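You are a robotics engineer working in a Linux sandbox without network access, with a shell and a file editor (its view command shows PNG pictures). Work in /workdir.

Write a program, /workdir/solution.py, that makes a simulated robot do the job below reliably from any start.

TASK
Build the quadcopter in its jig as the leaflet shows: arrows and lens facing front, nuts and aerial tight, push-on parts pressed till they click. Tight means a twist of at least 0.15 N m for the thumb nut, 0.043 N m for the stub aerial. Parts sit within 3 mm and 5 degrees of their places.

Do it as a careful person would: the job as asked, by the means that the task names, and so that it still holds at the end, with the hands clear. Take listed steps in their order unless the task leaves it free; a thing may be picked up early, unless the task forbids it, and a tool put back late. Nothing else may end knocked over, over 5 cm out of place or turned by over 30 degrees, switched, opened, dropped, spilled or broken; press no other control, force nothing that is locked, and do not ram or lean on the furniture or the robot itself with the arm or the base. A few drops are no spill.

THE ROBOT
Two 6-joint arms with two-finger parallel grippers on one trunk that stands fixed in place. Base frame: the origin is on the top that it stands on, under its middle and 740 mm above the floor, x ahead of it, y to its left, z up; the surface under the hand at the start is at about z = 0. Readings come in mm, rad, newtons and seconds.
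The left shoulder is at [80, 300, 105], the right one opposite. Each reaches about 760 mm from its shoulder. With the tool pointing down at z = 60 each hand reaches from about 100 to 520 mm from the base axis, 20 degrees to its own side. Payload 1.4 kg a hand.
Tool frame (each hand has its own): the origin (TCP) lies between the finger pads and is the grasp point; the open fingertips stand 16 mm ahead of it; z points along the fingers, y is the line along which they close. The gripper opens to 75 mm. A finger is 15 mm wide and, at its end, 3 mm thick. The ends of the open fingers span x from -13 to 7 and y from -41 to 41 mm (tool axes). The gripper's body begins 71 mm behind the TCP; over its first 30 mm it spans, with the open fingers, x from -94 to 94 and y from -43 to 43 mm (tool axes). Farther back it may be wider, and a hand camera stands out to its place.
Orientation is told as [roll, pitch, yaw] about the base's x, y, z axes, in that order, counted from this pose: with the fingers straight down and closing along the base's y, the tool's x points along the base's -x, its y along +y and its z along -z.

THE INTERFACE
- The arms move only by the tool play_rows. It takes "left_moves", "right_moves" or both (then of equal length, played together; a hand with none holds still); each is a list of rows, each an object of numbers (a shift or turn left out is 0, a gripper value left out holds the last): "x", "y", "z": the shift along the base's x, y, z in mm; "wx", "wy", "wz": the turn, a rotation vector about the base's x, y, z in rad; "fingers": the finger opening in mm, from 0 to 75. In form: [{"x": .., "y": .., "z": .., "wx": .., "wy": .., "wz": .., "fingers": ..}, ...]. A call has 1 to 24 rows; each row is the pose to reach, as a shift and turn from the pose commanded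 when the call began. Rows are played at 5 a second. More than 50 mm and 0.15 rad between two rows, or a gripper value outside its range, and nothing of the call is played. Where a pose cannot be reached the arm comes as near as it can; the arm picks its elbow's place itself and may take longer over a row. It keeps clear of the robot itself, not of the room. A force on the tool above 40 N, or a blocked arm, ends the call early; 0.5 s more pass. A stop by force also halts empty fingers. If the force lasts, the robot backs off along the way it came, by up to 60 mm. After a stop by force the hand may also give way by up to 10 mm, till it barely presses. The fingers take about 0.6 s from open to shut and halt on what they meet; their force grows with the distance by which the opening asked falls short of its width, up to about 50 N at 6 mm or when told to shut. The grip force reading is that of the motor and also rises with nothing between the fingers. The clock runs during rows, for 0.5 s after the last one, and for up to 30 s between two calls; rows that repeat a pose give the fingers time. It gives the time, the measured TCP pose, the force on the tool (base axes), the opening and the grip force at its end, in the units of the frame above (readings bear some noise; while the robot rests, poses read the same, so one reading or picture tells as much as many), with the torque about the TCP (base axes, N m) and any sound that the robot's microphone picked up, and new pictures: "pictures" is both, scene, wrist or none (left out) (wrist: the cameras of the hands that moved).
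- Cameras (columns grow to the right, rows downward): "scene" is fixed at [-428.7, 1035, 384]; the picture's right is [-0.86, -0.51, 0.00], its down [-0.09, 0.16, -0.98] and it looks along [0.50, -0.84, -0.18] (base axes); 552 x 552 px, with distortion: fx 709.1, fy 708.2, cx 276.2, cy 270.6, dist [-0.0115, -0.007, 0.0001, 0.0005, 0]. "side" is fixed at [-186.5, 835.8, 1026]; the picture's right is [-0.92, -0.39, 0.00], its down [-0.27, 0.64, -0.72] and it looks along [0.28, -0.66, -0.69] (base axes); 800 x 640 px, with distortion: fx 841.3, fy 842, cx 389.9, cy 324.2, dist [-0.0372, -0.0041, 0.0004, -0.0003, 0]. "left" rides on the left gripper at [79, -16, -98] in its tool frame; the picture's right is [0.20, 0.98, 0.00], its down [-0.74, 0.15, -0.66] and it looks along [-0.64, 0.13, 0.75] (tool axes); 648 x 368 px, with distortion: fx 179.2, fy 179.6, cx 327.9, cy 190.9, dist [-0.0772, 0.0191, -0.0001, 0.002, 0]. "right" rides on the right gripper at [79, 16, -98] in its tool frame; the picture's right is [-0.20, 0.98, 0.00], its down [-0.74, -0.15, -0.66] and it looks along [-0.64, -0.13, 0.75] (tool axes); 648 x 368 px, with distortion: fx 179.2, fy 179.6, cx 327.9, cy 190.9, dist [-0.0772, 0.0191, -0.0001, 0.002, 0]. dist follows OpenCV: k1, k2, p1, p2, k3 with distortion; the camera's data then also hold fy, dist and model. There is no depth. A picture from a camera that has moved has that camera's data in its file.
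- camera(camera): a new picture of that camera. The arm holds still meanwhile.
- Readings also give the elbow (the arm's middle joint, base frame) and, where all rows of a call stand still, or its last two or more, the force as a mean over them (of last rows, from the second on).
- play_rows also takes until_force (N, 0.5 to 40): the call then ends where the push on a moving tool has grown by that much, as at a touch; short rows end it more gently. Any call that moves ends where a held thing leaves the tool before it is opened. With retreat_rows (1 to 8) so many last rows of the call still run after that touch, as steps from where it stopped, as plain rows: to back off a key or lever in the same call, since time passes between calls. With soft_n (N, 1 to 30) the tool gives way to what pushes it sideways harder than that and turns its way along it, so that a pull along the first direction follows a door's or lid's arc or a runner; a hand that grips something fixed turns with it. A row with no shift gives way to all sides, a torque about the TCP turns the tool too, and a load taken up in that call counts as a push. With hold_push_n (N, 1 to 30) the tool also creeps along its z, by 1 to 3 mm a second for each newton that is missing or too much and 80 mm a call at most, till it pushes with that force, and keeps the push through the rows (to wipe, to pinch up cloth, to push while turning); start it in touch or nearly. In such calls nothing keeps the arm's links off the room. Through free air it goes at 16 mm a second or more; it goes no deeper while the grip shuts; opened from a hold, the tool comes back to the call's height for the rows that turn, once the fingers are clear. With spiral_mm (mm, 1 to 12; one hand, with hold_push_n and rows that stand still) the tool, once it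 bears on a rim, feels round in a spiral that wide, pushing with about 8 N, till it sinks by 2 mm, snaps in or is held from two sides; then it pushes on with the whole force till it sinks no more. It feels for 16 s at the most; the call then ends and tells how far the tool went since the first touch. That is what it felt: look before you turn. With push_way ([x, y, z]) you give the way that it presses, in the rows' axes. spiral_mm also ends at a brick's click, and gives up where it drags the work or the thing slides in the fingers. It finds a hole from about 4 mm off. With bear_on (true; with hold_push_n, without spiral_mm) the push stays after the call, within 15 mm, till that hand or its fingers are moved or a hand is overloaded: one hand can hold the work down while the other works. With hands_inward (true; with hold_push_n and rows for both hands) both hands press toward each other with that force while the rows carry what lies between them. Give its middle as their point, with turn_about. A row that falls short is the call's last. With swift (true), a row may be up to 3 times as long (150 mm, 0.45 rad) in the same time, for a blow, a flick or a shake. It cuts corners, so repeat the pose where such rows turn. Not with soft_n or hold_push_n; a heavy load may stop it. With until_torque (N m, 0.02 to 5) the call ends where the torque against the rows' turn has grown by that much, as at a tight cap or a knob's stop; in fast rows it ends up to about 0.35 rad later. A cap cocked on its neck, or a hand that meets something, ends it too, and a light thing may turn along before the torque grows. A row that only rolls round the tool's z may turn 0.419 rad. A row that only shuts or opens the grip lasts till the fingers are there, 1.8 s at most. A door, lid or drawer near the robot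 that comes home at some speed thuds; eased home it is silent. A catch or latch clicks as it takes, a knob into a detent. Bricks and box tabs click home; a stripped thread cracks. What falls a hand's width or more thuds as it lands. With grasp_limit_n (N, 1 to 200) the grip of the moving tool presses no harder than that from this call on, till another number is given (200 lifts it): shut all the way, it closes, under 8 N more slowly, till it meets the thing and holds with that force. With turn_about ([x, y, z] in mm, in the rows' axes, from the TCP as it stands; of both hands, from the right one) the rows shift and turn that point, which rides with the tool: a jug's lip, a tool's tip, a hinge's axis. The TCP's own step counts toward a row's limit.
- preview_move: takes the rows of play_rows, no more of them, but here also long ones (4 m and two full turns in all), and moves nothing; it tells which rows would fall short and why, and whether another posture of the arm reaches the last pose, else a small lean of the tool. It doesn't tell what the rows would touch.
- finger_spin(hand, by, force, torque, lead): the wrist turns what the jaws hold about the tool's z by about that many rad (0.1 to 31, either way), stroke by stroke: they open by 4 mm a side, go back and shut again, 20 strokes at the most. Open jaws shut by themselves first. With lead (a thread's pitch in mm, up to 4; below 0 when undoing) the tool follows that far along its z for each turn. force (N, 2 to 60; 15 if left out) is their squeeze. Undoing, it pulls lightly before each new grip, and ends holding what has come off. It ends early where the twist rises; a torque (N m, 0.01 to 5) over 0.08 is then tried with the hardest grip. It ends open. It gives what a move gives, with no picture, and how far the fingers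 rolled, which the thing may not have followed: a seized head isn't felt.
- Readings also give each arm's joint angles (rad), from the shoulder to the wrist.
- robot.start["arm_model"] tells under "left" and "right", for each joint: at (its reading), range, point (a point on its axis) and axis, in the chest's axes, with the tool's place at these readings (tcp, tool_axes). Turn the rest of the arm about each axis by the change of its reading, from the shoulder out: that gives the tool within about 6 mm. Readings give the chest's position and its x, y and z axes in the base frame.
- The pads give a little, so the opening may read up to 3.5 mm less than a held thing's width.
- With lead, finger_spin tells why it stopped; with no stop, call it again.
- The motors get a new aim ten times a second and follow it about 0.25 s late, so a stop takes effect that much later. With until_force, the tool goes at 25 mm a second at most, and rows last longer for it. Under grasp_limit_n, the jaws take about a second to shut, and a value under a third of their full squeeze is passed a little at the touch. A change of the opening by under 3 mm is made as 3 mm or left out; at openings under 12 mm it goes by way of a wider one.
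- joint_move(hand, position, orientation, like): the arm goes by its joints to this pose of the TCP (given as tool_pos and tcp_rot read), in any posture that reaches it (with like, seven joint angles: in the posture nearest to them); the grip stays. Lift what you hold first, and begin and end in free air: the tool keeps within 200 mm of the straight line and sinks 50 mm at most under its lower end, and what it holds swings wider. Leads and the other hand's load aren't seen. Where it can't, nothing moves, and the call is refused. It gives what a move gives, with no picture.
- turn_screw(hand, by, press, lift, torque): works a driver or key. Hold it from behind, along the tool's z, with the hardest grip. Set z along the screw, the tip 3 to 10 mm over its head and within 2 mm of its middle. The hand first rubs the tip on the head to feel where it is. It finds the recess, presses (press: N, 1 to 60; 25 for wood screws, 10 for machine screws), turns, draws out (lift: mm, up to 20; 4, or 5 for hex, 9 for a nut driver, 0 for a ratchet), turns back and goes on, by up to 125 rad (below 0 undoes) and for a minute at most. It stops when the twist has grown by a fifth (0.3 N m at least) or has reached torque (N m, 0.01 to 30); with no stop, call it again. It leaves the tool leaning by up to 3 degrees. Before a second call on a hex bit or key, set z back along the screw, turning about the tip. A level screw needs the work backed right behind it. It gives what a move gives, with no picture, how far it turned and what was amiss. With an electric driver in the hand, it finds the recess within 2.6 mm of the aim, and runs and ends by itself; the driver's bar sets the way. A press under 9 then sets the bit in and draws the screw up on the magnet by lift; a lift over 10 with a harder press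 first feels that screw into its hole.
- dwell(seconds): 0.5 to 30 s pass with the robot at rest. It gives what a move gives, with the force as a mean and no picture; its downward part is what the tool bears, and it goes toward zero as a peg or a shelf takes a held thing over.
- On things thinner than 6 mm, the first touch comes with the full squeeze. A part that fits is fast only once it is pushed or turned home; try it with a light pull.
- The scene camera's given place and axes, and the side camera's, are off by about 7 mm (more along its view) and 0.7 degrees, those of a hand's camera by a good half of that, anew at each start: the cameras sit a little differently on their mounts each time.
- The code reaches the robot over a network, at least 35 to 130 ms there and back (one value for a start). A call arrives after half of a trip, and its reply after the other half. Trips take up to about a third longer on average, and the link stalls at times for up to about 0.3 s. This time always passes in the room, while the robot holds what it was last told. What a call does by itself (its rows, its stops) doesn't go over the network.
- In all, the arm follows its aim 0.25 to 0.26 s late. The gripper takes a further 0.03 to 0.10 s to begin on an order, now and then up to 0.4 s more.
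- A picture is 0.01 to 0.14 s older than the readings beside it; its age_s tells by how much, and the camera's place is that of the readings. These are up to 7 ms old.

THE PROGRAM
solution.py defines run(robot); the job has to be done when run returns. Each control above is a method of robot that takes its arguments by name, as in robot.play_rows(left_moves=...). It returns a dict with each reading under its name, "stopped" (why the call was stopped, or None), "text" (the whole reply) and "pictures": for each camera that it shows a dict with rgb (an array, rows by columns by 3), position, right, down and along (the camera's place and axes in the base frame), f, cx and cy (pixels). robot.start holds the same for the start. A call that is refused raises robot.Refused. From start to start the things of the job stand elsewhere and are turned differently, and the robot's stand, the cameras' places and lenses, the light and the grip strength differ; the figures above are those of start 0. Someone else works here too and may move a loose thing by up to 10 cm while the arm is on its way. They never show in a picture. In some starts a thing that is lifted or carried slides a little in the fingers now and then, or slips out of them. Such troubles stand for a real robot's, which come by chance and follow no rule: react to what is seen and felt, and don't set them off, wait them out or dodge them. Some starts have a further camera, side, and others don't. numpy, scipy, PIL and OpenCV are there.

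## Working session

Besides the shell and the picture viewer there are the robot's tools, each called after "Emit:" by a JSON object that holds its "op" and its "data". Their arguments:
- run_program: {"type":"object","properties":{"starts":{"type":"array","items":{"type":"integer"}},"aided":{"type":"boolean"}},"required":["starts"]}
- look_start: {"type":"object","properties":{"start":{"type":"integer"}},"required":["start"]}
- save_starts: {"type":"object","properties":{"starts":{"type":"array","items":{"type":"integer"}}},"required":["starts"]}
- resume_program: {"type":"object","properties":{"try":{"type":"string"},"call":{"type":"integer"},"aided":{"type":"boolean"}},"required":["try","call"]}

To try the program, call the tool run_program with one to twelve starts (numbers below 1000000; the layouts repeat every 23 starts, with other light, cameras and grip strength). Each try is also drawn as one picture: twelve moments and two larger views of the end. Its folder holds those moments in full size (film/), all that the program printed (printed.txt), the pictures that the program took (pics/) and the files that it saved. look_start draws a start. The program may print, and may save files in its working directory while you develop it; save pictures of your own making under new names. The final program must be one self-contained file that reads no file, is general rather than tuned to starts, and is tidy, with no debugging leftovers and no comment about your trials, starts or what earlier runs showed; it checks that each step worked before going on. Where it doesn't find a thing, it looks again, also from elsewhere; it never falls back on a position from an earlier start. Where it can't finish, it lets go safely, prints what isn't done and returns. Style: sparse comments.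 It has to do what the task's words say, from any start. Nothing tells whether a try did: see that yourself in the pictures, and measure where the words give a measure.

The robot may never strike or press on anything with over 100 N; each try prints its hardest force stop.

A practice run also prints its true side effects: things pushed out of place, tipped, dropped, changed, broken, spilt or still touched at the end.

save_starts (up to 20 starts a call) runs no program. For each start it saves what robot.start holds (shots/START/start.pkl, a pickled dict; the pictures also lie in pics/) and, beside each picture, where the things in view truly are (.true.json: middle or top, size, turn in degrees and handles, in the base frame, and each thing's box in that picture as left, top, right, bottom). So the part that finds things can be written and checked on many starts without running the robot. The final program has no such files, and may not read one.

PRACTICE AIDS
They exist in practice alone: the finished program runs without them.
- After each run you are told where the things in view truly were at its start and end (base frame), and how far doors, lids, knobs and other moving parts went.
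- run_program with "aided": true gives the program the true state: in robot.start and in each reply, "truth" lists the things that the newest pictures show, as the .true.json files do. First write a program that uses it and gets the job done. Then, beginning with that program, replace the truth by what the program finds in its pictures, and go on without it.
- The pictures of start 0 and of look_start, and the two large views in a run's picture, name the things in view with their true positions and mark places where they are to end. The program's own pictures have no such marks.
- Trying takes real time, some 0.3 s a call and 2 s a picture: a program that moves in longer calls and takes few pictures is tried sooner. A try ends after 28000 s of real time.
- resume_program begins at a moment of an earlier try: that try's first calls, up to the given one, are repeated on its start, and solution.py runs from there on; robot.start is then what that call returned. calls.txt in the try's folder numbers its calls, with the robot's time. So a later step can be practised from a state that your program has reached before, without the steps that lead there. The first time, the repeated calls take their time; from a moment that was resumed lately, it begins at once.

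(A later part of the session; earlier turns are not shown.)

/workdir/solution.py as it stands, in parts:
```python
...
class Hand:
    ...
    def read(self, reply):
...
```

```bash
cd /workdir; cat src/m_job.py src/z_run.py; cat dev/common.py dev/full.py
```

```text
# ---------------------------------------------------------------- the job

class Job(Fitter):
    def __init__(self, cell):
        super().__init__(cell)
        self.done, self.doubts = [], []

    def goal(self, step):
        if step.host is None or step.host >= len(self.done):
            return self.cell.jig.T @ step.seat
        return self.done[step.host].T @ inv(STEPS[step.host].seat) @ step.seat

    def loose(self, kind):
        return [part for part in self.cell.parts if part.kind is kind and part.state == 'loose']

    def choose(self, step, daring):
        """The loose part that is easiest to bring to the step's seat, and its first leg."""
        for attempt in range(3):
            if attempt or not self.loose(step.kind):
                self.cell.find_again(self.loose(step.kind), [], step.kind)
            plans = [Planner(self.cell, part, self.goal(step)) for part in self.loose(step.kind)]
            for plan in sorted(plans, key=lambda plan: 0 if plan.part.perched else getattr(plan.best_leg(), 'cost', np.inf)):
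                leg = plan.next_leg(daring)
                if leg:
                    return plan.part, leg
            for hand in self.cell.hands:
                hand.failed = []
        raise GiveUp(f'no {step.kind.name} is {"within reach" if plans else "to be found"}')

    def recover(self, leg, goal):
        """Gets the hand clear and empty after a fault."""
        for _ in range(3):
            try:
                self.back_off(leg.hand)
                if leg.hand.load:
                    self.put_down(leg._replace(last=True), goal)
                return
            except Fault as fault:
                print(f'While recovering: {fault}.')
        if leg.hand.load:
            raise GiveUp(f'the {leg.hand.load.kind.name} could not be put down')

    def secure(self, hand, part):
        """Gets a part that stands in its place tight or clicked in."""
        for _ in range(3):
            with self.attempt():
                if self.screw_again(hand, part) if part.kind in THREADS else self.clicked(hand) or self.press_from_above(hand, part):
                    return True
        return False

    def doubt(self, part):
        self.doubts.append(f'the {part.kind.name} {"has not come tight" if part.kind in THREADS else "has not clicked"}')

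    def do_step(self, step):
        faults, moves, refits, goal = 0, 0, 0, self.goal(step)
        self.aim_at(None if step.host is None or step.kind is DOME else self.done[step.host])  # the dome hides its host
        for legs in range(16):
            (part, leg), home = self.choose(step, min(legs, 6)), step.kind not in (*PUSHED, *THREADS)
            note('==', step.kind.name, part.middle()[:2].round(), leg.hand.side, 'last' if leg.last else 'via', 'cost %.1f pen %.1f' % (leg.cost, leg.hold.penalty), 'tilt %.0f/%.0f' % tuple(np.arccos(min(1, -(T @ leg.grasp)[2, 2])) / DEG for T in (leg.source, leg.target)), 't', max(h.reply['time_s'] for h in self.cell.hands))
            try:
                self.take(part, leg, fussy=moves < 2)
                if leg.last:
                    home = self.fit_part(leg, fussy=faults < 2)
                else:
                    self.put_down(leg, goal)
            except Fault as fault:
                print(f'Trying again: {fault}.')
                if isinstance(fault, Moved):
                    moves += 1
                else:
                    faults += 1
                    leg.hand.failed.append(leg.hand.readings((leg.source if part.state == 'loose' else leg.target) @ leg.grasp))
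                self.recover(leg, goal)
            if part.state == 'fitted' and self.stays_in_place(leg.hand, part):
                if home or self.secure(leg.hand, part):
                    return part
                if part.kind in THREADS or refits == 2:
                    self.doubt(part)
                    return part
                print(f'Trying again: the {part.kind.name} has not clicked.')
                part.state, part.perched, refits = 'loose', True, refits + 1
        raise GiveUp(f'the {step.kind.name} could not be fitted')

    @contextlib.contextmanager
    def attempt(self):
        try:
            yield
        except Fault as fault:
            print(f'Trying again: {fault}.')
            self.cell.hand_out().failed.append(self.cell.hand_out().q)
            self.back_off(self.cell.hand_out())

    def true_up(self, hand, nut):
        """The arms creep round while the first nut is run down, and it then clamps all four: sets them straight.

        Tightening turns the base plate to the end of its play in the jig, so the arms are set to suit both.
        """
        arms = self.done[:4]
        for allowed in (1.6, 2, 2.3, 2.6):
            self.aim_at(None)
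            midway = nudged(np.eye(4), gap_between(self.measure(self.done[:5], hand), np.eye(4)) / 2)
            off = [norm((arm.T - self.cell.jig.T @ inv(midway) @ seat)[:2, 3]) for arm, seat in zip(arms, ARM_SEATS)]
            note('askew', np.round(off, 1), np.round([apply(inv(self.cell.jig.T @ seat), arm.T[:3, 3])[1] for arm, seat in zip(arms, ARM_SEATS)], 1), gap_between(midway, np.eye(4)))
            if max(off) < allowed:
                return
            with self.attempt():
                self.slacken(hand, nut)
                for arm, seat in zip(arms, ARM_SEATS):
                    with self.attempt():
                        self.straighten(arm, seat, midway)
            self.aim_at(None)
            if not self.secure(hand, nut):
                self.doubt(nut)

    def clear_round_jig(self):
        """Moves away the parts that the growing quadcopter would put out of reach."""
        cell = self.cell
        for part in [part for part in cell.parts if abs(part.middle() - cell.jig.T[:3, 3]).max() < 190]:
            number = max(k for k, step in enumerate(STEPS) if step.kind is part.kind)
            goal, to_come = self.goal(STEPS[number]), [Body(step.kind.model, self.goal(step)) for step in STEPS[:number]]
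            later = Planner(cell, part, goal, to_come).first_leg()
            if number > 4 and (later is None or later.cost > 22):
                leg = Planner(cell, part, goal).first_leg(aside=True)
                note('clearing', part.kind.name, part.middle().round(), later and later.cost, leg and leg.cost)
                if leg:
                    try:
                        self.take(part, leg)
                        self.put_down(leg, goal)
                    except Fault:
                        self.recover(leg, goal)

    def build(self):
        if not self.done:
            self.clear_round_jig()
        for step in STEPS[len(self.done):]:
            part = self.do_step(step)
            self.done.append(part)
            for hand in self.cell.hands:
                hand.failed = []
            if len(self.done) == CLAMPED:
                self.true_up(self.cell.hand_out(), part)
            elif len(self.done) == BOLTED:
                self.measure(self.done[:5], self.cell.hand_out())
                self.fast += self.done
            elif len(self.done) > BOLTED:
                self.fast.append(part)
            checkpoint(self)  # DEV

    def look_over(self):
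        """Notes the parts that no picture of the finished quadcopter shows in their places."""
        cell, unseen = self.cell, [part for part in self.done if part.kind is not CONTROLLER]
        for hand, slant in itertools.product((cell.hand_out(), cell.other(cell.hand_out())), (0.1, 0.6)):
            view = unseen and cell.look_at(hand, cell.jig.T[:3, 3] + DECK * UP, 210, slant)
            for part in list(unseen) if view else ():
                self.aim_at(None, part)
                if self.seen_in_place(view, part):
                    unseen.remove(part)
        self.doubts += [f'the {part.kind.name} cannot be seen in its place' for part in unseen]

    def finish(self):
        """Leaves the hands empty and clear of the work."""
        for hand in self.cell.hands:
            with contextlib.suppress(Fault, GiveUp):
                if hand.load:
                    kind = hand.load.kind
                    self.recover(Leg(0, hand, hand.hold, None, None, None, 0, True), self.goal(next(s for s in STEPS if s.kind is kind)))
        for hand, _ in itertools.product(self.cell.hands, range(3)):
            with contextlib.suppress(Fault):
                if abs(hand.q - PARKED).max() > 0.15:
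                    self.back_off(hand)
                    self.cell.park(hand)


def run(robot):
    job = Job(Cell(robot))
    try:
        job.cell.take_stock()
        job.build()
        job.look_over()
    except (Fault, GiveUp) as trouble:
        print(f'Stopping: {trouble}.')
    finally:
        job.finish()
    to_do = [f'{step.kind.name} (not fitted)' for step in STEPS[len(job.done):]]
    print('Not done: ' + '; '.join(job.doubts + to_do) + '.' if job.doubts or to_do else 'The quadcopter is built.')


import pickle,time,os,sys,traceback,types,glob,resource
np.set_printoptions(precision=2,suppress=True,linewidth=170)
SOL=types.ModuleType('sol'); sys.modules['sol']=SOL
for _n,_v in list(globals().items()):
    if isinstance(_v,type) and _v.__module__==__name__ or _n in ('Hold','Leg','Step','Thread'): _v.__module__='sol'; setattr(SOL,_n,_v)
SHARED={k.name:k for k in KINDS+[JIG]}; SHARED.update({'m '+k.name:k.model for k in KINDS+[JIG]}); SHARED.update(plate=PLATE,stand=STAND); NAME={id(k.model):k.name for k in KINDS+[JIG]}; NAME.update({id(PLATE):'plate',id(STAND):'stand'})
class TimeUp(BaseException): pass
class Counted:
    cap=1e9
    def __init__(s,robot,n=0): s.robot,s.n,s.start,s.Refused=robot,n,robot.start,robot.Refused; s.t=robot.start.get('time_s',0)
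    def __getattr__(s,name):
        def call(**k):
            if s.t>s.cap: s.cap=1e9; raise TimeUp()
            r=getattr(s.robot,name)(**k); s.n+=1; s.t=r.get('time_s',s.t); return r
        return call
def save_state(c,robot,tag):
    class P(pickle.Pickler):
        def persistent_id(s,o):
            if o is robot: return 'robot'
            if isinstance(o,Heights) or o is c.top or any(o is h.reply for h in c.hands): return 'none'
            if isinstance(o,(Kind,Model)):
                for n,v in SHARED.items():
                    if v is o: return n
    with open('ck_%d_%s.pkl'%(robot.n,tag),'wb') as f: P(f).dump(c)
def load_state(path,robot):
    class U(pickle.Unpickler):
        def persistent_load(s,n): return robot if n=='robot' else None if n=='none' else SHARED[n]
    c=U(open(path,'rb')).load(); c.lay_ground()
    for h in c.hands:
        for k,v in dict(failed=[],sounds=[],hold=None).items(): h.__dict__.setdefault(k,v)
    if robot:
        for h in c.hands: h.read(robot.start)
    return c
def resume(robot,folder,n):
    robot=Counted(robot,n); return load_state(glob.glob('/workdir/runs/%s/ck_%d_*.pkl'%(folder,n))[0],robot),robot
def slim(v):
    d={k:x for k,x in v.__dict__.items() if k not in ('exposure','riders','free')}
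    d['gain'],d['light']=v.exposure.gain,np.float16(v.exposure.light[::2,::2]); return d
def put(name,x):
    if not os.environ.get('NOPUT'):
        with open(name,'ab') as f: pickle.dump(x,f)
def get_all(name):
    out=[]
    with open(name,'rb') as f:
        while True:
            try: out.append(pickle.load(f))
            except Exception: return out[0] if len(out)==1 and isinstance(out[0],list) else out
def dump_views(views):
    for v in views: put('views.pkl',slim(v))
NOTES=[0]; CURRENT=[None,None]
def note(tag,*a):
    out=[tag]
    hs=[x for x in a if isinstance(x,Hand)]
    if hs and CURRENT[0] and tag.strip() in ('lowered','stroke','push','stirred') and 'truth' in hs[0].reply: a=a+('TRUE',tr(hs[0],CURRENT[0],CURRENT[1]))
    for x in a:
        if isinstance(x,View):
            put('notes.pkl',(tag,slim(x),[(NAME.get(id(b.model),'plate'),b.T) for b in a if isinstance(b,Body)])); out.append('#%d'%NOTES[0]); NOTES[0]+=1
        elif isinstance(x,Body): out.append('sup %.2f ext %d'%(x.support,x.extent)+(' match %.2f shown %.2f'%(x.match,x.shown) if hasattr(x,'match') else ''))
        elif isinstance(x,Hand): out.append('gap %.1f F %s'%(x.gap,x.force.round(1)))
        elif isinstance(x,np.ndarray) and x.shape==(6,) and abs(x[3:]).max()<0.2 and (x<0).any(): out.append(str(np.r_[x[:3],x[3:]/DEG].round(1)))
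        else: out.append(str(x))
    print(*out)
def best_leg(c,kind,goal):
    plans=[Planner(c,p,goal) for p in c.parts if p.kind is kind and p.state=='loose']
    for P in sorted(plans,key=lambda P:getattr(P.best_leg(),'cost',99)):
        leg=P.first_leg()
        if leg: break
    return leg,P.part
def said(h):
    t=h.reply['text'].split('\n'); return ' | '.join(l for l in t if not l.startswith(('left_','right_','chest','time_s','left joints','right joints')))
def quiet(): sys.stdout=open('log.txt','w',1)
_play=Hand.play
def _logged(self,aims,fingers=None,look=False,**how):
    a0,q0,r=self.aim,self.q,'raised'
    try: r=_play(self,aims,fingers,look,**how); return r
    finally:
        R=self.reply
        put('plays.pkl',dict(side=self.side,a0=a0,q0=q0,aims=np.array(aims),q=self.q,how=how,stopped=r,force=self.force,torque=np.array(R[self.side+'_torque']),t=R['time_s'],n=getattr(self.robot,'n',0),said=said(self),fingers=fingers,gap=self.gap))
Hand.play=_logged
_picture=Hand.picture
def _pic(self):
    v=_picture(self); v.call=getattr(self.robot,'n',0); v.hash=int(v.exposure.raw[::3,::3].sum()); return v
Hand.picture=_pic
def tr(h,name,near):
    L=[t for t in h.reply.get('truth',[]) if name in t['name']]
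    L.sort(key=lambda t:norm(np.array(t['centre'][:2])-near[:2]))
    return [L[0][k] for k in ('centre','yaw','tilt')] if L else None
def jac(side,q):
    fr=links(side,q); T=fr[-1]@FLANGE; ax=joint_axes(fr)
    return np.c_[np.cross(ax,T[:3,3]-fr[:,:3,3])/1000,ax]
def rss(): return resource.getrusage(resource.RUSAGE_SELF).ru_maxrss//1024
def checkpoint(job):
    c=job.cell; r=c.hands[0].robot; c.dev=(job.done,job.fast,job.doubts); save_state(c,r,'s%d'%len(job.done)); print('## step',len(job.done),'call',r.n,'t %.0f cpu %.0f rss %d'%(r.t,time.process_time(),rss()))
def job_of(c):
    job=Job(c)
    if isinstance(getattr(c,'dev',None),tuple) and len(c.dev)>=2:
        job.done,job.fast=c.dev[0],c.dev[1] or []
        if len(c.dev)>2: job.doubts=c.dev[2]
    return job
_fit_part=Fitter.fit_part
def _fp(self,leg,fussy):
    CURRENT[:]=leg.hand.load.kind.name,leg.target[:3,3]; print('goal',leg.target[:3,3].round(1)); return _fit_part(self,leg,fussy)
Fitter.fit_part=_fp
def dump_perch(cell,kind,views,point):
    put('perch.pkl',dict(kind=kind.name,views=[dict(slim(v),free_bits=np.packbits(v.free)) for v in views],point=point,jig=cell.jig.T,known=[(p.kind.name,p.T) for p in cell.standing()[1:]],t=cell.hands[0].robot.t,truth=[h.reply.get('truth') for h in cell.hands]))
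_do_step=Job.do_step
def _ds(self,step):
    try: return _do_step(self,step)
    except GiveUp as e:
        print('!!!! GIVEUP',e)
        if any(h.load for h in self.cell.hands) or len(self.done)<5 or 'MOCK' in os.environ: raise
        return Part(step.kind,self.goal(step))
Job.do_step=_ds
def finish_run(job):
    try:
        if job.cell.jig is None:
            job.cell.take_stock(); print('missing',[k.name for k in KINDS if job.cell.missing(k)]); checkpoint(job)
        job.build(); job.look_over()
        print('ALL DONE',job.doubts)
    except BaseException: traceback.print_exc(file=sys.stdout)
    try: job.finish()
    except BaseException: traceback.print_exc(file=sys.stdout)
    print('END t %.0f cpu %.0f rss %d'%(job.cell.hands[0].robot.t,time.process_time(),rss()))
def run(robot):
    quiet(); robot=Counted(robot); robot.cap=3800
    finish_run(Job(Cell(robot)))
```

```bash
cd /workdir; cat > dev/final.py <<'EOF'
import ast,glob,re,sys
text=''.join(open(f).read() for f in sorted(glob.glob('/workdir/src/[a-z]_*.py')))
tree=ast.parse(text); drop=set()
for n in ast.walk(tree):
    if isinstance(n,ast.Expr) and isinstance(n.value,ast.Call) and getattr(n.value.func,'id','')=='note':
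        drop|=set(range(n.lineno,n.end_lineno+1))
lines=[l for k,l in enumerate(text.split('\n'),1) if k not in drop and not l.endswith('# DEV')]
text='\n'.join(lines)
text=re.sub(r'\n+(# -{64} )',r'\n\n\n\1',text)
text=re.sub(r'\n{4,}','\n\n\n',text)
ast.parse(text)
open(sys.argv[1] if len(sys.argv)>1 else '/workdir/solution.py','w').write(text)
EOF
python dev/final.py /tmp/final.py; wc /tmp/final.py; python -m pyflakes /tmp/final.py 2>&1 | head; cat > /tmp/unused.py <<'EOF'
import ast,sys,collections
t=ast.parse(open(sys.argv[1]).read())
loads=collections.Counter(); stores={}
for n in ast.walk(t):
    if isinstance(n,ast.Name):
        if isinstance(n.ctx,ast.Load): loads[n.id]+=1
    if isinstance(n,ast.Attribute):
        if isinstance(n.ctx,ast.Load): loads['.'+n.attr]+=1
        else: stores.setdefault('.'+n.attr,n.lineno)
    if isinstance(n,ast.keyword) and n.arg: loads['='+n.arg]+=1
for n in t.body:
    if isinstance(n,(ast.FunctionDef,ast.ClassDef)): stores[n.name]=n.lineno
    if isinstance(n,ast.ClassDef):
        for m in n.body:
            if isinstance(m,ast.FunctionDef) and not m.name.startswith('__'): stores['.'+m.name]=m.lineno
    if isinstance(n,ast.Assign):
        for x in ast.walk(n):
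            if isinstance(x,ast.Name) and isinstance(x.ctx,ast.Store): stores[x.id]=n.lineno
    if isinstance(n,(ast.Import,ast.ImportFrom)):
        for a in n.names: stores[a.asname or a.name]=n.lineno
print('unused:',[(k,v) for k,v in stores.items() if not loads[k]])
import builtins
glob={k for k in stores if not k.startswith('.')}
for f in ast.walk(t):
    if isinstance(f,ast.FunctionDef):
        st={x.id for x in ast.walk(f) if isinstance(x,ast.Name) and isinstance(x.ctx,ast.Store)}|{a.arg for a in f.args.args}
        ld={x.id for x in ast.walk(f) if isinstance(x,ast.Name) and isinstance(x.ctx,ast.Load)}
        un=st-ld-{'_','self','cls'}
        if un: print('local unused',f.name,f.lineno,un)
for f in t.body:
    allst={x.id for x in ast.walk(f) if isinstance(x,ast.Name) and isinstance(x.ctx,ast.Store)}|{x.arg for x in ast.walk(f) if isinstance(x,ast.arg)}|{x.name for x in ast.walk(f) if isinstance(x,(ast.FunctionDef,ast.ExceptHandler))}
    for x in ast.walk(f):
        if isinstance(x,ast.Name) and isinstance(x.ctx,ast.Load) and x.id not in allst|glob and not hasattr(builtins,x.id): print('undefined',x.id,x.lineno)
EOF
python /tmp/unused.py /tmp/final.py; awk 'length>130' /tmp/final.py | wc -l; awk 'length>120' /tmp/final.py | wc -l; awk 'length>130{print FNR": "length}' /tmp/final.py | tr '\n' ' '
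```

```text
  2673  17103 136670 /tmp/final.py
python3.13: No module named pyflakes
unused: [('.sides', 341), ('.behind', 341), ('run', 2662)]
local unused fit 395 {'stage'}
local unused __init__ 919 {'solid'}
local unused best_leg 1956 {'least'}
10
55
1020: 134 1089: 132 1393: 132 1797: 138 1847: 132 1860: 132 1922: 135 2024: 134 2539: 133 2654: 137 
```

```bash
cd /workdir; cat /tmp/mk2.sh; cat /tmp/ed.py; tail -40 dev/mock.py; nproc; df -h /workdir | tail -1; du -sh runs
```

```text
#!/bin/bash
cd /workdir; export MOCK=1
(timeout 570 python -u dev/mock.py $1 $2 $3 > /tmp/m1.txt 2>&1 & timeout 570 python -u dev/mock.py $4 $5 $6 > /tmp/m2.txt 2>&1; wait)
for f in /tmp/m1.txt /tmp/m2.txt; do echo "--- $f"; grep -v '^\(jig\|held\|hover\|closed\|lined\|lowered\| stroke\|goal\|fitted\|down\|left\|measured\| push\|##\|Trying\|==\|rss\)' $f | cut -c1-150 | uniq -c | head -${N:-30}; done
def sub(f,a,b,n=1):
    s=open('/workdir/src/'+f).read(); assert s.count(a)>=1,(f,a); assert n!=1 or s.count(a)==1,(f,a,s.count(a)); open('/workdir/src/'+f,'w').write(s.replace(a,b))
def cut(f,a,b,new):
    s=open('/workdir/src/'+f).read(); assert s.count(a)==1,(f,a,s.count(a)); i=s.index(a); j=len(s) if b is None else s.index(b,i+1); open('/workdir/src/'+f,'w').write(s[:i]+new+s[j:])
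                if T is None: pen=-apply(p.T,p.model.corners)[:,2].min()
                else:
                    th=THREADS.get(p.kind); pen=T[2,3]-p.T[2,3]+(max(th.length-p.turned*th.pitch/2/PI,0) if th else 1.2*(p.kind in PUSHED and not p.clicked))
                    if th and pen>-2:
                        p.turned+=max(-gap_between(s.T[h],before)[5],0)
                        if until_torque and p.turned*th.pitch/2/PI>th.length+p.stubborn*1.25*th.length: stopped='torque'
                    if p.kind in PUSHED and not p.clicked and pen*0.6>15 and not p.stubborn: p.clicked=True; heard='snap'
                if pen>0:
                    s.T[h]=shifted(s.T[h],pen*UP); s.F[h]=0.6*pen
                    if pen>4 and p.kind not in THREADS: s.T[h]=before
                    p.T=s.true(h)@G
                elif pen<-30 and T is None and s.rng.random()<s.p/40: print('MOCK slip',p.kind.name); s.held[h]=None; s.gap[h]=0.; s.drop(p); stopped='slipped'
            elif s.gap[h]<9:
                for p in s.parts:
                    pen=p.T[2,3]+p.model.corners[:,2].max()-apply(tool,[0,0,15.8])[2]
                    if p.kind in PUSHED and s.seat_of(p) is not None and norm((p.T[:3,3]-apply(s.c.cal.tool(h,joints(h,before)),[0,0,15.8]))[:2])<8 and pen>0:
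                        s.T[h]=before if pen>3 else shifted(s.T[h],pen*UP); s.F[h]=0.6*pen
                        if pen*0.6>15 and not p.clicked: p.clicked=True; heard='snap'
            if 'fingers' in row:
                g=row['fingers']; assert 0<=g<=75
                if s.held[h] and g>s.gap[h]: p=s.held[h][0]; s.held[h]=None; s.drop(p)
                elif g<s.gap[h] and not s.held[h]:
                    for p in s.parts:
                        L=apply(inv(tool)@p.T,p.fine); L=L[(abs(L[:,0])<6.5)&(L[:,2]<15.8)&(L[:,2]>-12)&(abs(L[:,1])<s.gap[h]/2)]
                        if len(L)>3 and np.ptp(L[:,1])>g+1:
                            p.T=shifted(p.T,-tool[:3,1]*(L[:,1].min()+L[:,1].max())/2); g=np.ptp(L[:,1])-1.2; s.held[h]=p,inv(tool)@p.T; break
                    if g>9 and not s.held[h] and s.rng.random()<s.p:
                        p=min((p for p in s.parts if s.seat_of(p) is None),key=lambda p:norm(p.middle()-tool[:3,3]))
                        p.T=shifted(p.T,np.r_[s.free_spot(p.middle(),80)-p.middle()[:2],0]); print('MOCK moved',p.kind.name)
                if not s.held[h] or g>0: s.gap[h]=g
            if stopped: s.cmd[h]=s.T[h]; break
        s.t+=0.6
        return s.reply(stopped,heard,[h]*(pictures=='wrist'))
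_init=Exception.__init__
def _fi(self,*a): _init(self,*a); print('   FAULT',a,' < '.join('%s:%d'%(f.name,f.lineno) for f in traceback.extract_stack()[-2:-7:-1]))
Fault.__init__=_fi
if __name__=='__main__':
    m=Mock(int(sys.argv[1]),int(sys.argv[2]),float(sys.argv[3])); os.makedirs('/tmp/mock',exist_ok=True); os.chdir('/tmp/mock'); print('rss',rss())
    finish_run(Job(Cell(Counted(m))))
    print('unseated',[p.kind.name for p in m.parts if m.seat_of(p) is None],'unclicked',[p.kind.name for p in m.parts if p.kind in PUSHED and not p.clicked])
2
/dev/vda        252G   11G   71G  13% /
8.8G	runs
```

```bash
cd /workdir; cp -r src src_049; grep -n "misfit\|\.index\b\|\.sides\|\.behind\|\.miss\b\|\.sharp\|\.brink\|\.whole" src/*.py | grep -v "note(" | cut -c1-170; grep -n "misfit\|\.sides\|\.behind\|\.miss\b" dev/common.py dev/mock.py dev/full.py; awk 'length>124{print FNR": "$0}' /tmp/final.py
```

```text
src/b_vision.py:81:        self.sharp = (self.face_a * self.face_b).sum(1) < 0.6
src/b_vision.py:209:        colour = np.where((ground @ self.brink[:2] > self.brink[2])[:, None], NEXT_BENCH, TABLE)
src/b_vision.py:231:            idx = np.flatnonzero((a != c) | (a & m.sharp))
src/b_vision.py:252:        self.body, self.index, self.local = body[keep], index[keep], rows[keep, 3:6]
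src/b_vision.py:254:        self.sides, self.behind = colour[:, keep], which[:, keep]
src/b_vision.py:359:        e.miss = e.residuals(view, bodies)[0]
src/b_vision.py:360:        np.add.at(found, e.body, e.weight * np.minimum(e.score * 1.5, 1) * np.exp(-0.5 * (e.miss / 0.8) ** 2))
src/d_kin.py:151:            self.misfit = []
src/d_kin.py:158:                    self.misfit.append((side, mark, r, r @ info @ r))
src/f_find.py:54:        self.whole = (view.trace([body], view.rays(uv))[0] == 0).sum() if others else own.sum()
src/f_find.py:170:    body.shown = len(scores) and view.inside(look.uv, 0).mean() * len(scores) / look.whole
src/h_cell.py:38:        return self.hands[1 - self.hands.index(hand)]
src/h_cell.py:197:            view.brink = (*rz(self.table_turn)[:2, 1], self.table[1, 1])
src/h_cell.py:367:                self.tone(self.hands[SIDES.index(view.side)], view)
490:         solids += [rod(2.25, (DECK, 50.8), STEEL, (STUD * a, STUD * b)), rod(1.46, (DECK, 34.7), STEEL, (20.9 * a, 20.9 * b))]
787: OWN_PARTS = [[(59, 299, 18, 4, 75, 25, 36), (49, 300, 0, 2, 0, 70, 46), (-8, 0, 21, 0, 0, 41, 53), (-20, 0, 0, 0, 0, 400, 17)],
844:         return np.float32(np.ogrid[:cls.SHAPE[1]] + cls.ORIGIN[0]), np.float32(np.ogrid[:cls.SHAPE[0]] + cls.ORIGIN[1])[:, None]
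864:             return np.concatenate([self.room(side, frames[k:k + 150], gap, extra, load) for k in range(0, len(frames), 150)])
900:     view.exposure = Exposure(view.exposure.raw, TABLE / table_colour, np.exp(cv2.blur(np.float32(shade), (9, 9)) / 200 - 0.64))
934:         like = np.max([likeness(tone, wanted)] + [0.8 * vivid * likeness(tone, tones(np.minimum(self.colour + glare, 255)), 0.2)
953:     turns = [0] if not kind.fold and abs(T[2, 2]) > 0.9 else np.arange(0, span - 0.01, 5 * DEG if kind.radius > 40 else 15 * DEG)
961:             found.append((total.max(), turn, shifted(body.T, view.on_plane(middle + shifts[total.argmax()], key[2])[0] - at)))
1020:                 found.append(refit(view, Part(kind, resting(kind, rest, seen.middle(), turn + quarter * PI / 2), rest), others, 4, 2))
1051:         if not 40 < area * (norm(at - view.T[:3, 3]) / view.focal[0]) ** 2 < 1500 or norm((at[:2] - [300, 0]) / [170, 220]) > 1:
1089:         usual = np.max([likeness(seen, np.roll(expected, shift, (0, 1)), 0.22) for shift in itertools.product((-1, 0, 1), repeat=2)]
1258:         lead = np.where(abs(q - self.q) > 0.3 * DEG, np.sign(q - self.q) * BAND, np.clip(self.aim - self.q, -3 * BAND, 3 * BAND))
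1393:         blocks = [(v > left + 20, other_work), ((u > back + wall) | (v < right - wall) | (np.hypot(np.maximum(x, 0), y) < 28), 900),
1406:         return Heights(self.ground.map, [apply(b.T, s.points) for b in [*self.standing(part), *to_come] for s in b.model.solids])
1416:         return np.min([self.heights.room(hand.side, frames, hand.gap, extra, load), apart(frames, self.other(hand).frames()) + 5,
1443:         hand.sweep(found[(np.minimum(self.room(hand, ways, -5), 5).sum(1) + np.minimum(self.room(hand, found), 10)).argmax()], 15)
1667:                 if (not any(map(self.missing, kinds)) or norm(at - view.T[:3, 3]) > 480 or self.off_table(at)[3] > beyond + 20
1717:             if part.state == 'loose' and norm(part.middle() - around) < within and norm(part.middle() - view.T[:3, 3]) < 330:
1797: LAST_RESORTS = sorted(itertools.product((0, 3, 7, 14), (0, 0.15, -0.15, 0.3, -0.3, 0.5, -0.5)), key=lambda way: way[0] + 35 * abs(way[1]))
1833:     body = np.vstack([finger_points(FINGER_ROOT, hold.width + 2), finger_points(FINGER_TIP, hold.width + 5), *HAND.values()])
1847:     tilts = np.arange(-54, 55, 6) if hold.penalty else np.arange(-36, 37, 9) if rest == 0 else np.r_[-48:-31:2, -14, 0, 14, 32:49:2]
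1860:             found.append(by_faces(kind.middle + centre, normal, width, 5, 0, 0.1 + norm(np.cross(centre, normal)) / 12 + 4 * slope))
1921:                 ahead, behind = (np.cumprod([np.roll(fitting < 15, way * k, 1) for k in range(16)], 0).sum(0) for way in (1, -1))
1922:                 fitting = np.where((np.minimum(ahead, behind) > 1) & (ahead + behind > 5), fitting + 40 / (ahead + behind + 1), np.inf)
2019:         """Where best to put the part down, given how it truly lies in the fingers; if need be it leans or drops a little."""
2024:             total = self.costs(leg.hand, places, grasp[None], opening(leg.hold, False), 8)[0] + np.minimum(self.to_go[self.ends:], 50)
2086:         return pose(point + y * ((tool[:3, 3] - point) @ y), rot(unit(turn) * np.arcsin(norm(turn)))) @ pose(-point) @ T, square
2259:             if hand.slack(q).min() > 0.02 and self.cell.heights.room(hand.side, hand.frames(q[1:3]), hand.gap, 0).min() > -0.2:
2514:             for plan in sorted(plans, key=lambda plan: 0 if plan.part.perched else getattr(plan.best_leg(), 'cost', np.inf)):
2539:                 if self.screw_again(hand, part) if part.kind in THREADS else self.clicked(hand) or self.press_from_above(hand, part):
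2563:                     leg.hand.failed.append(leg.hand.readings((leg.source if part.state == 'loose' else leg.target) @ leg.grasp))
2654:                     self.recover(Leg(0, hand, hand.hold, None, None, None, 0, True), self.goal(next(s for s in STEPS if s.kind is kind)))
```

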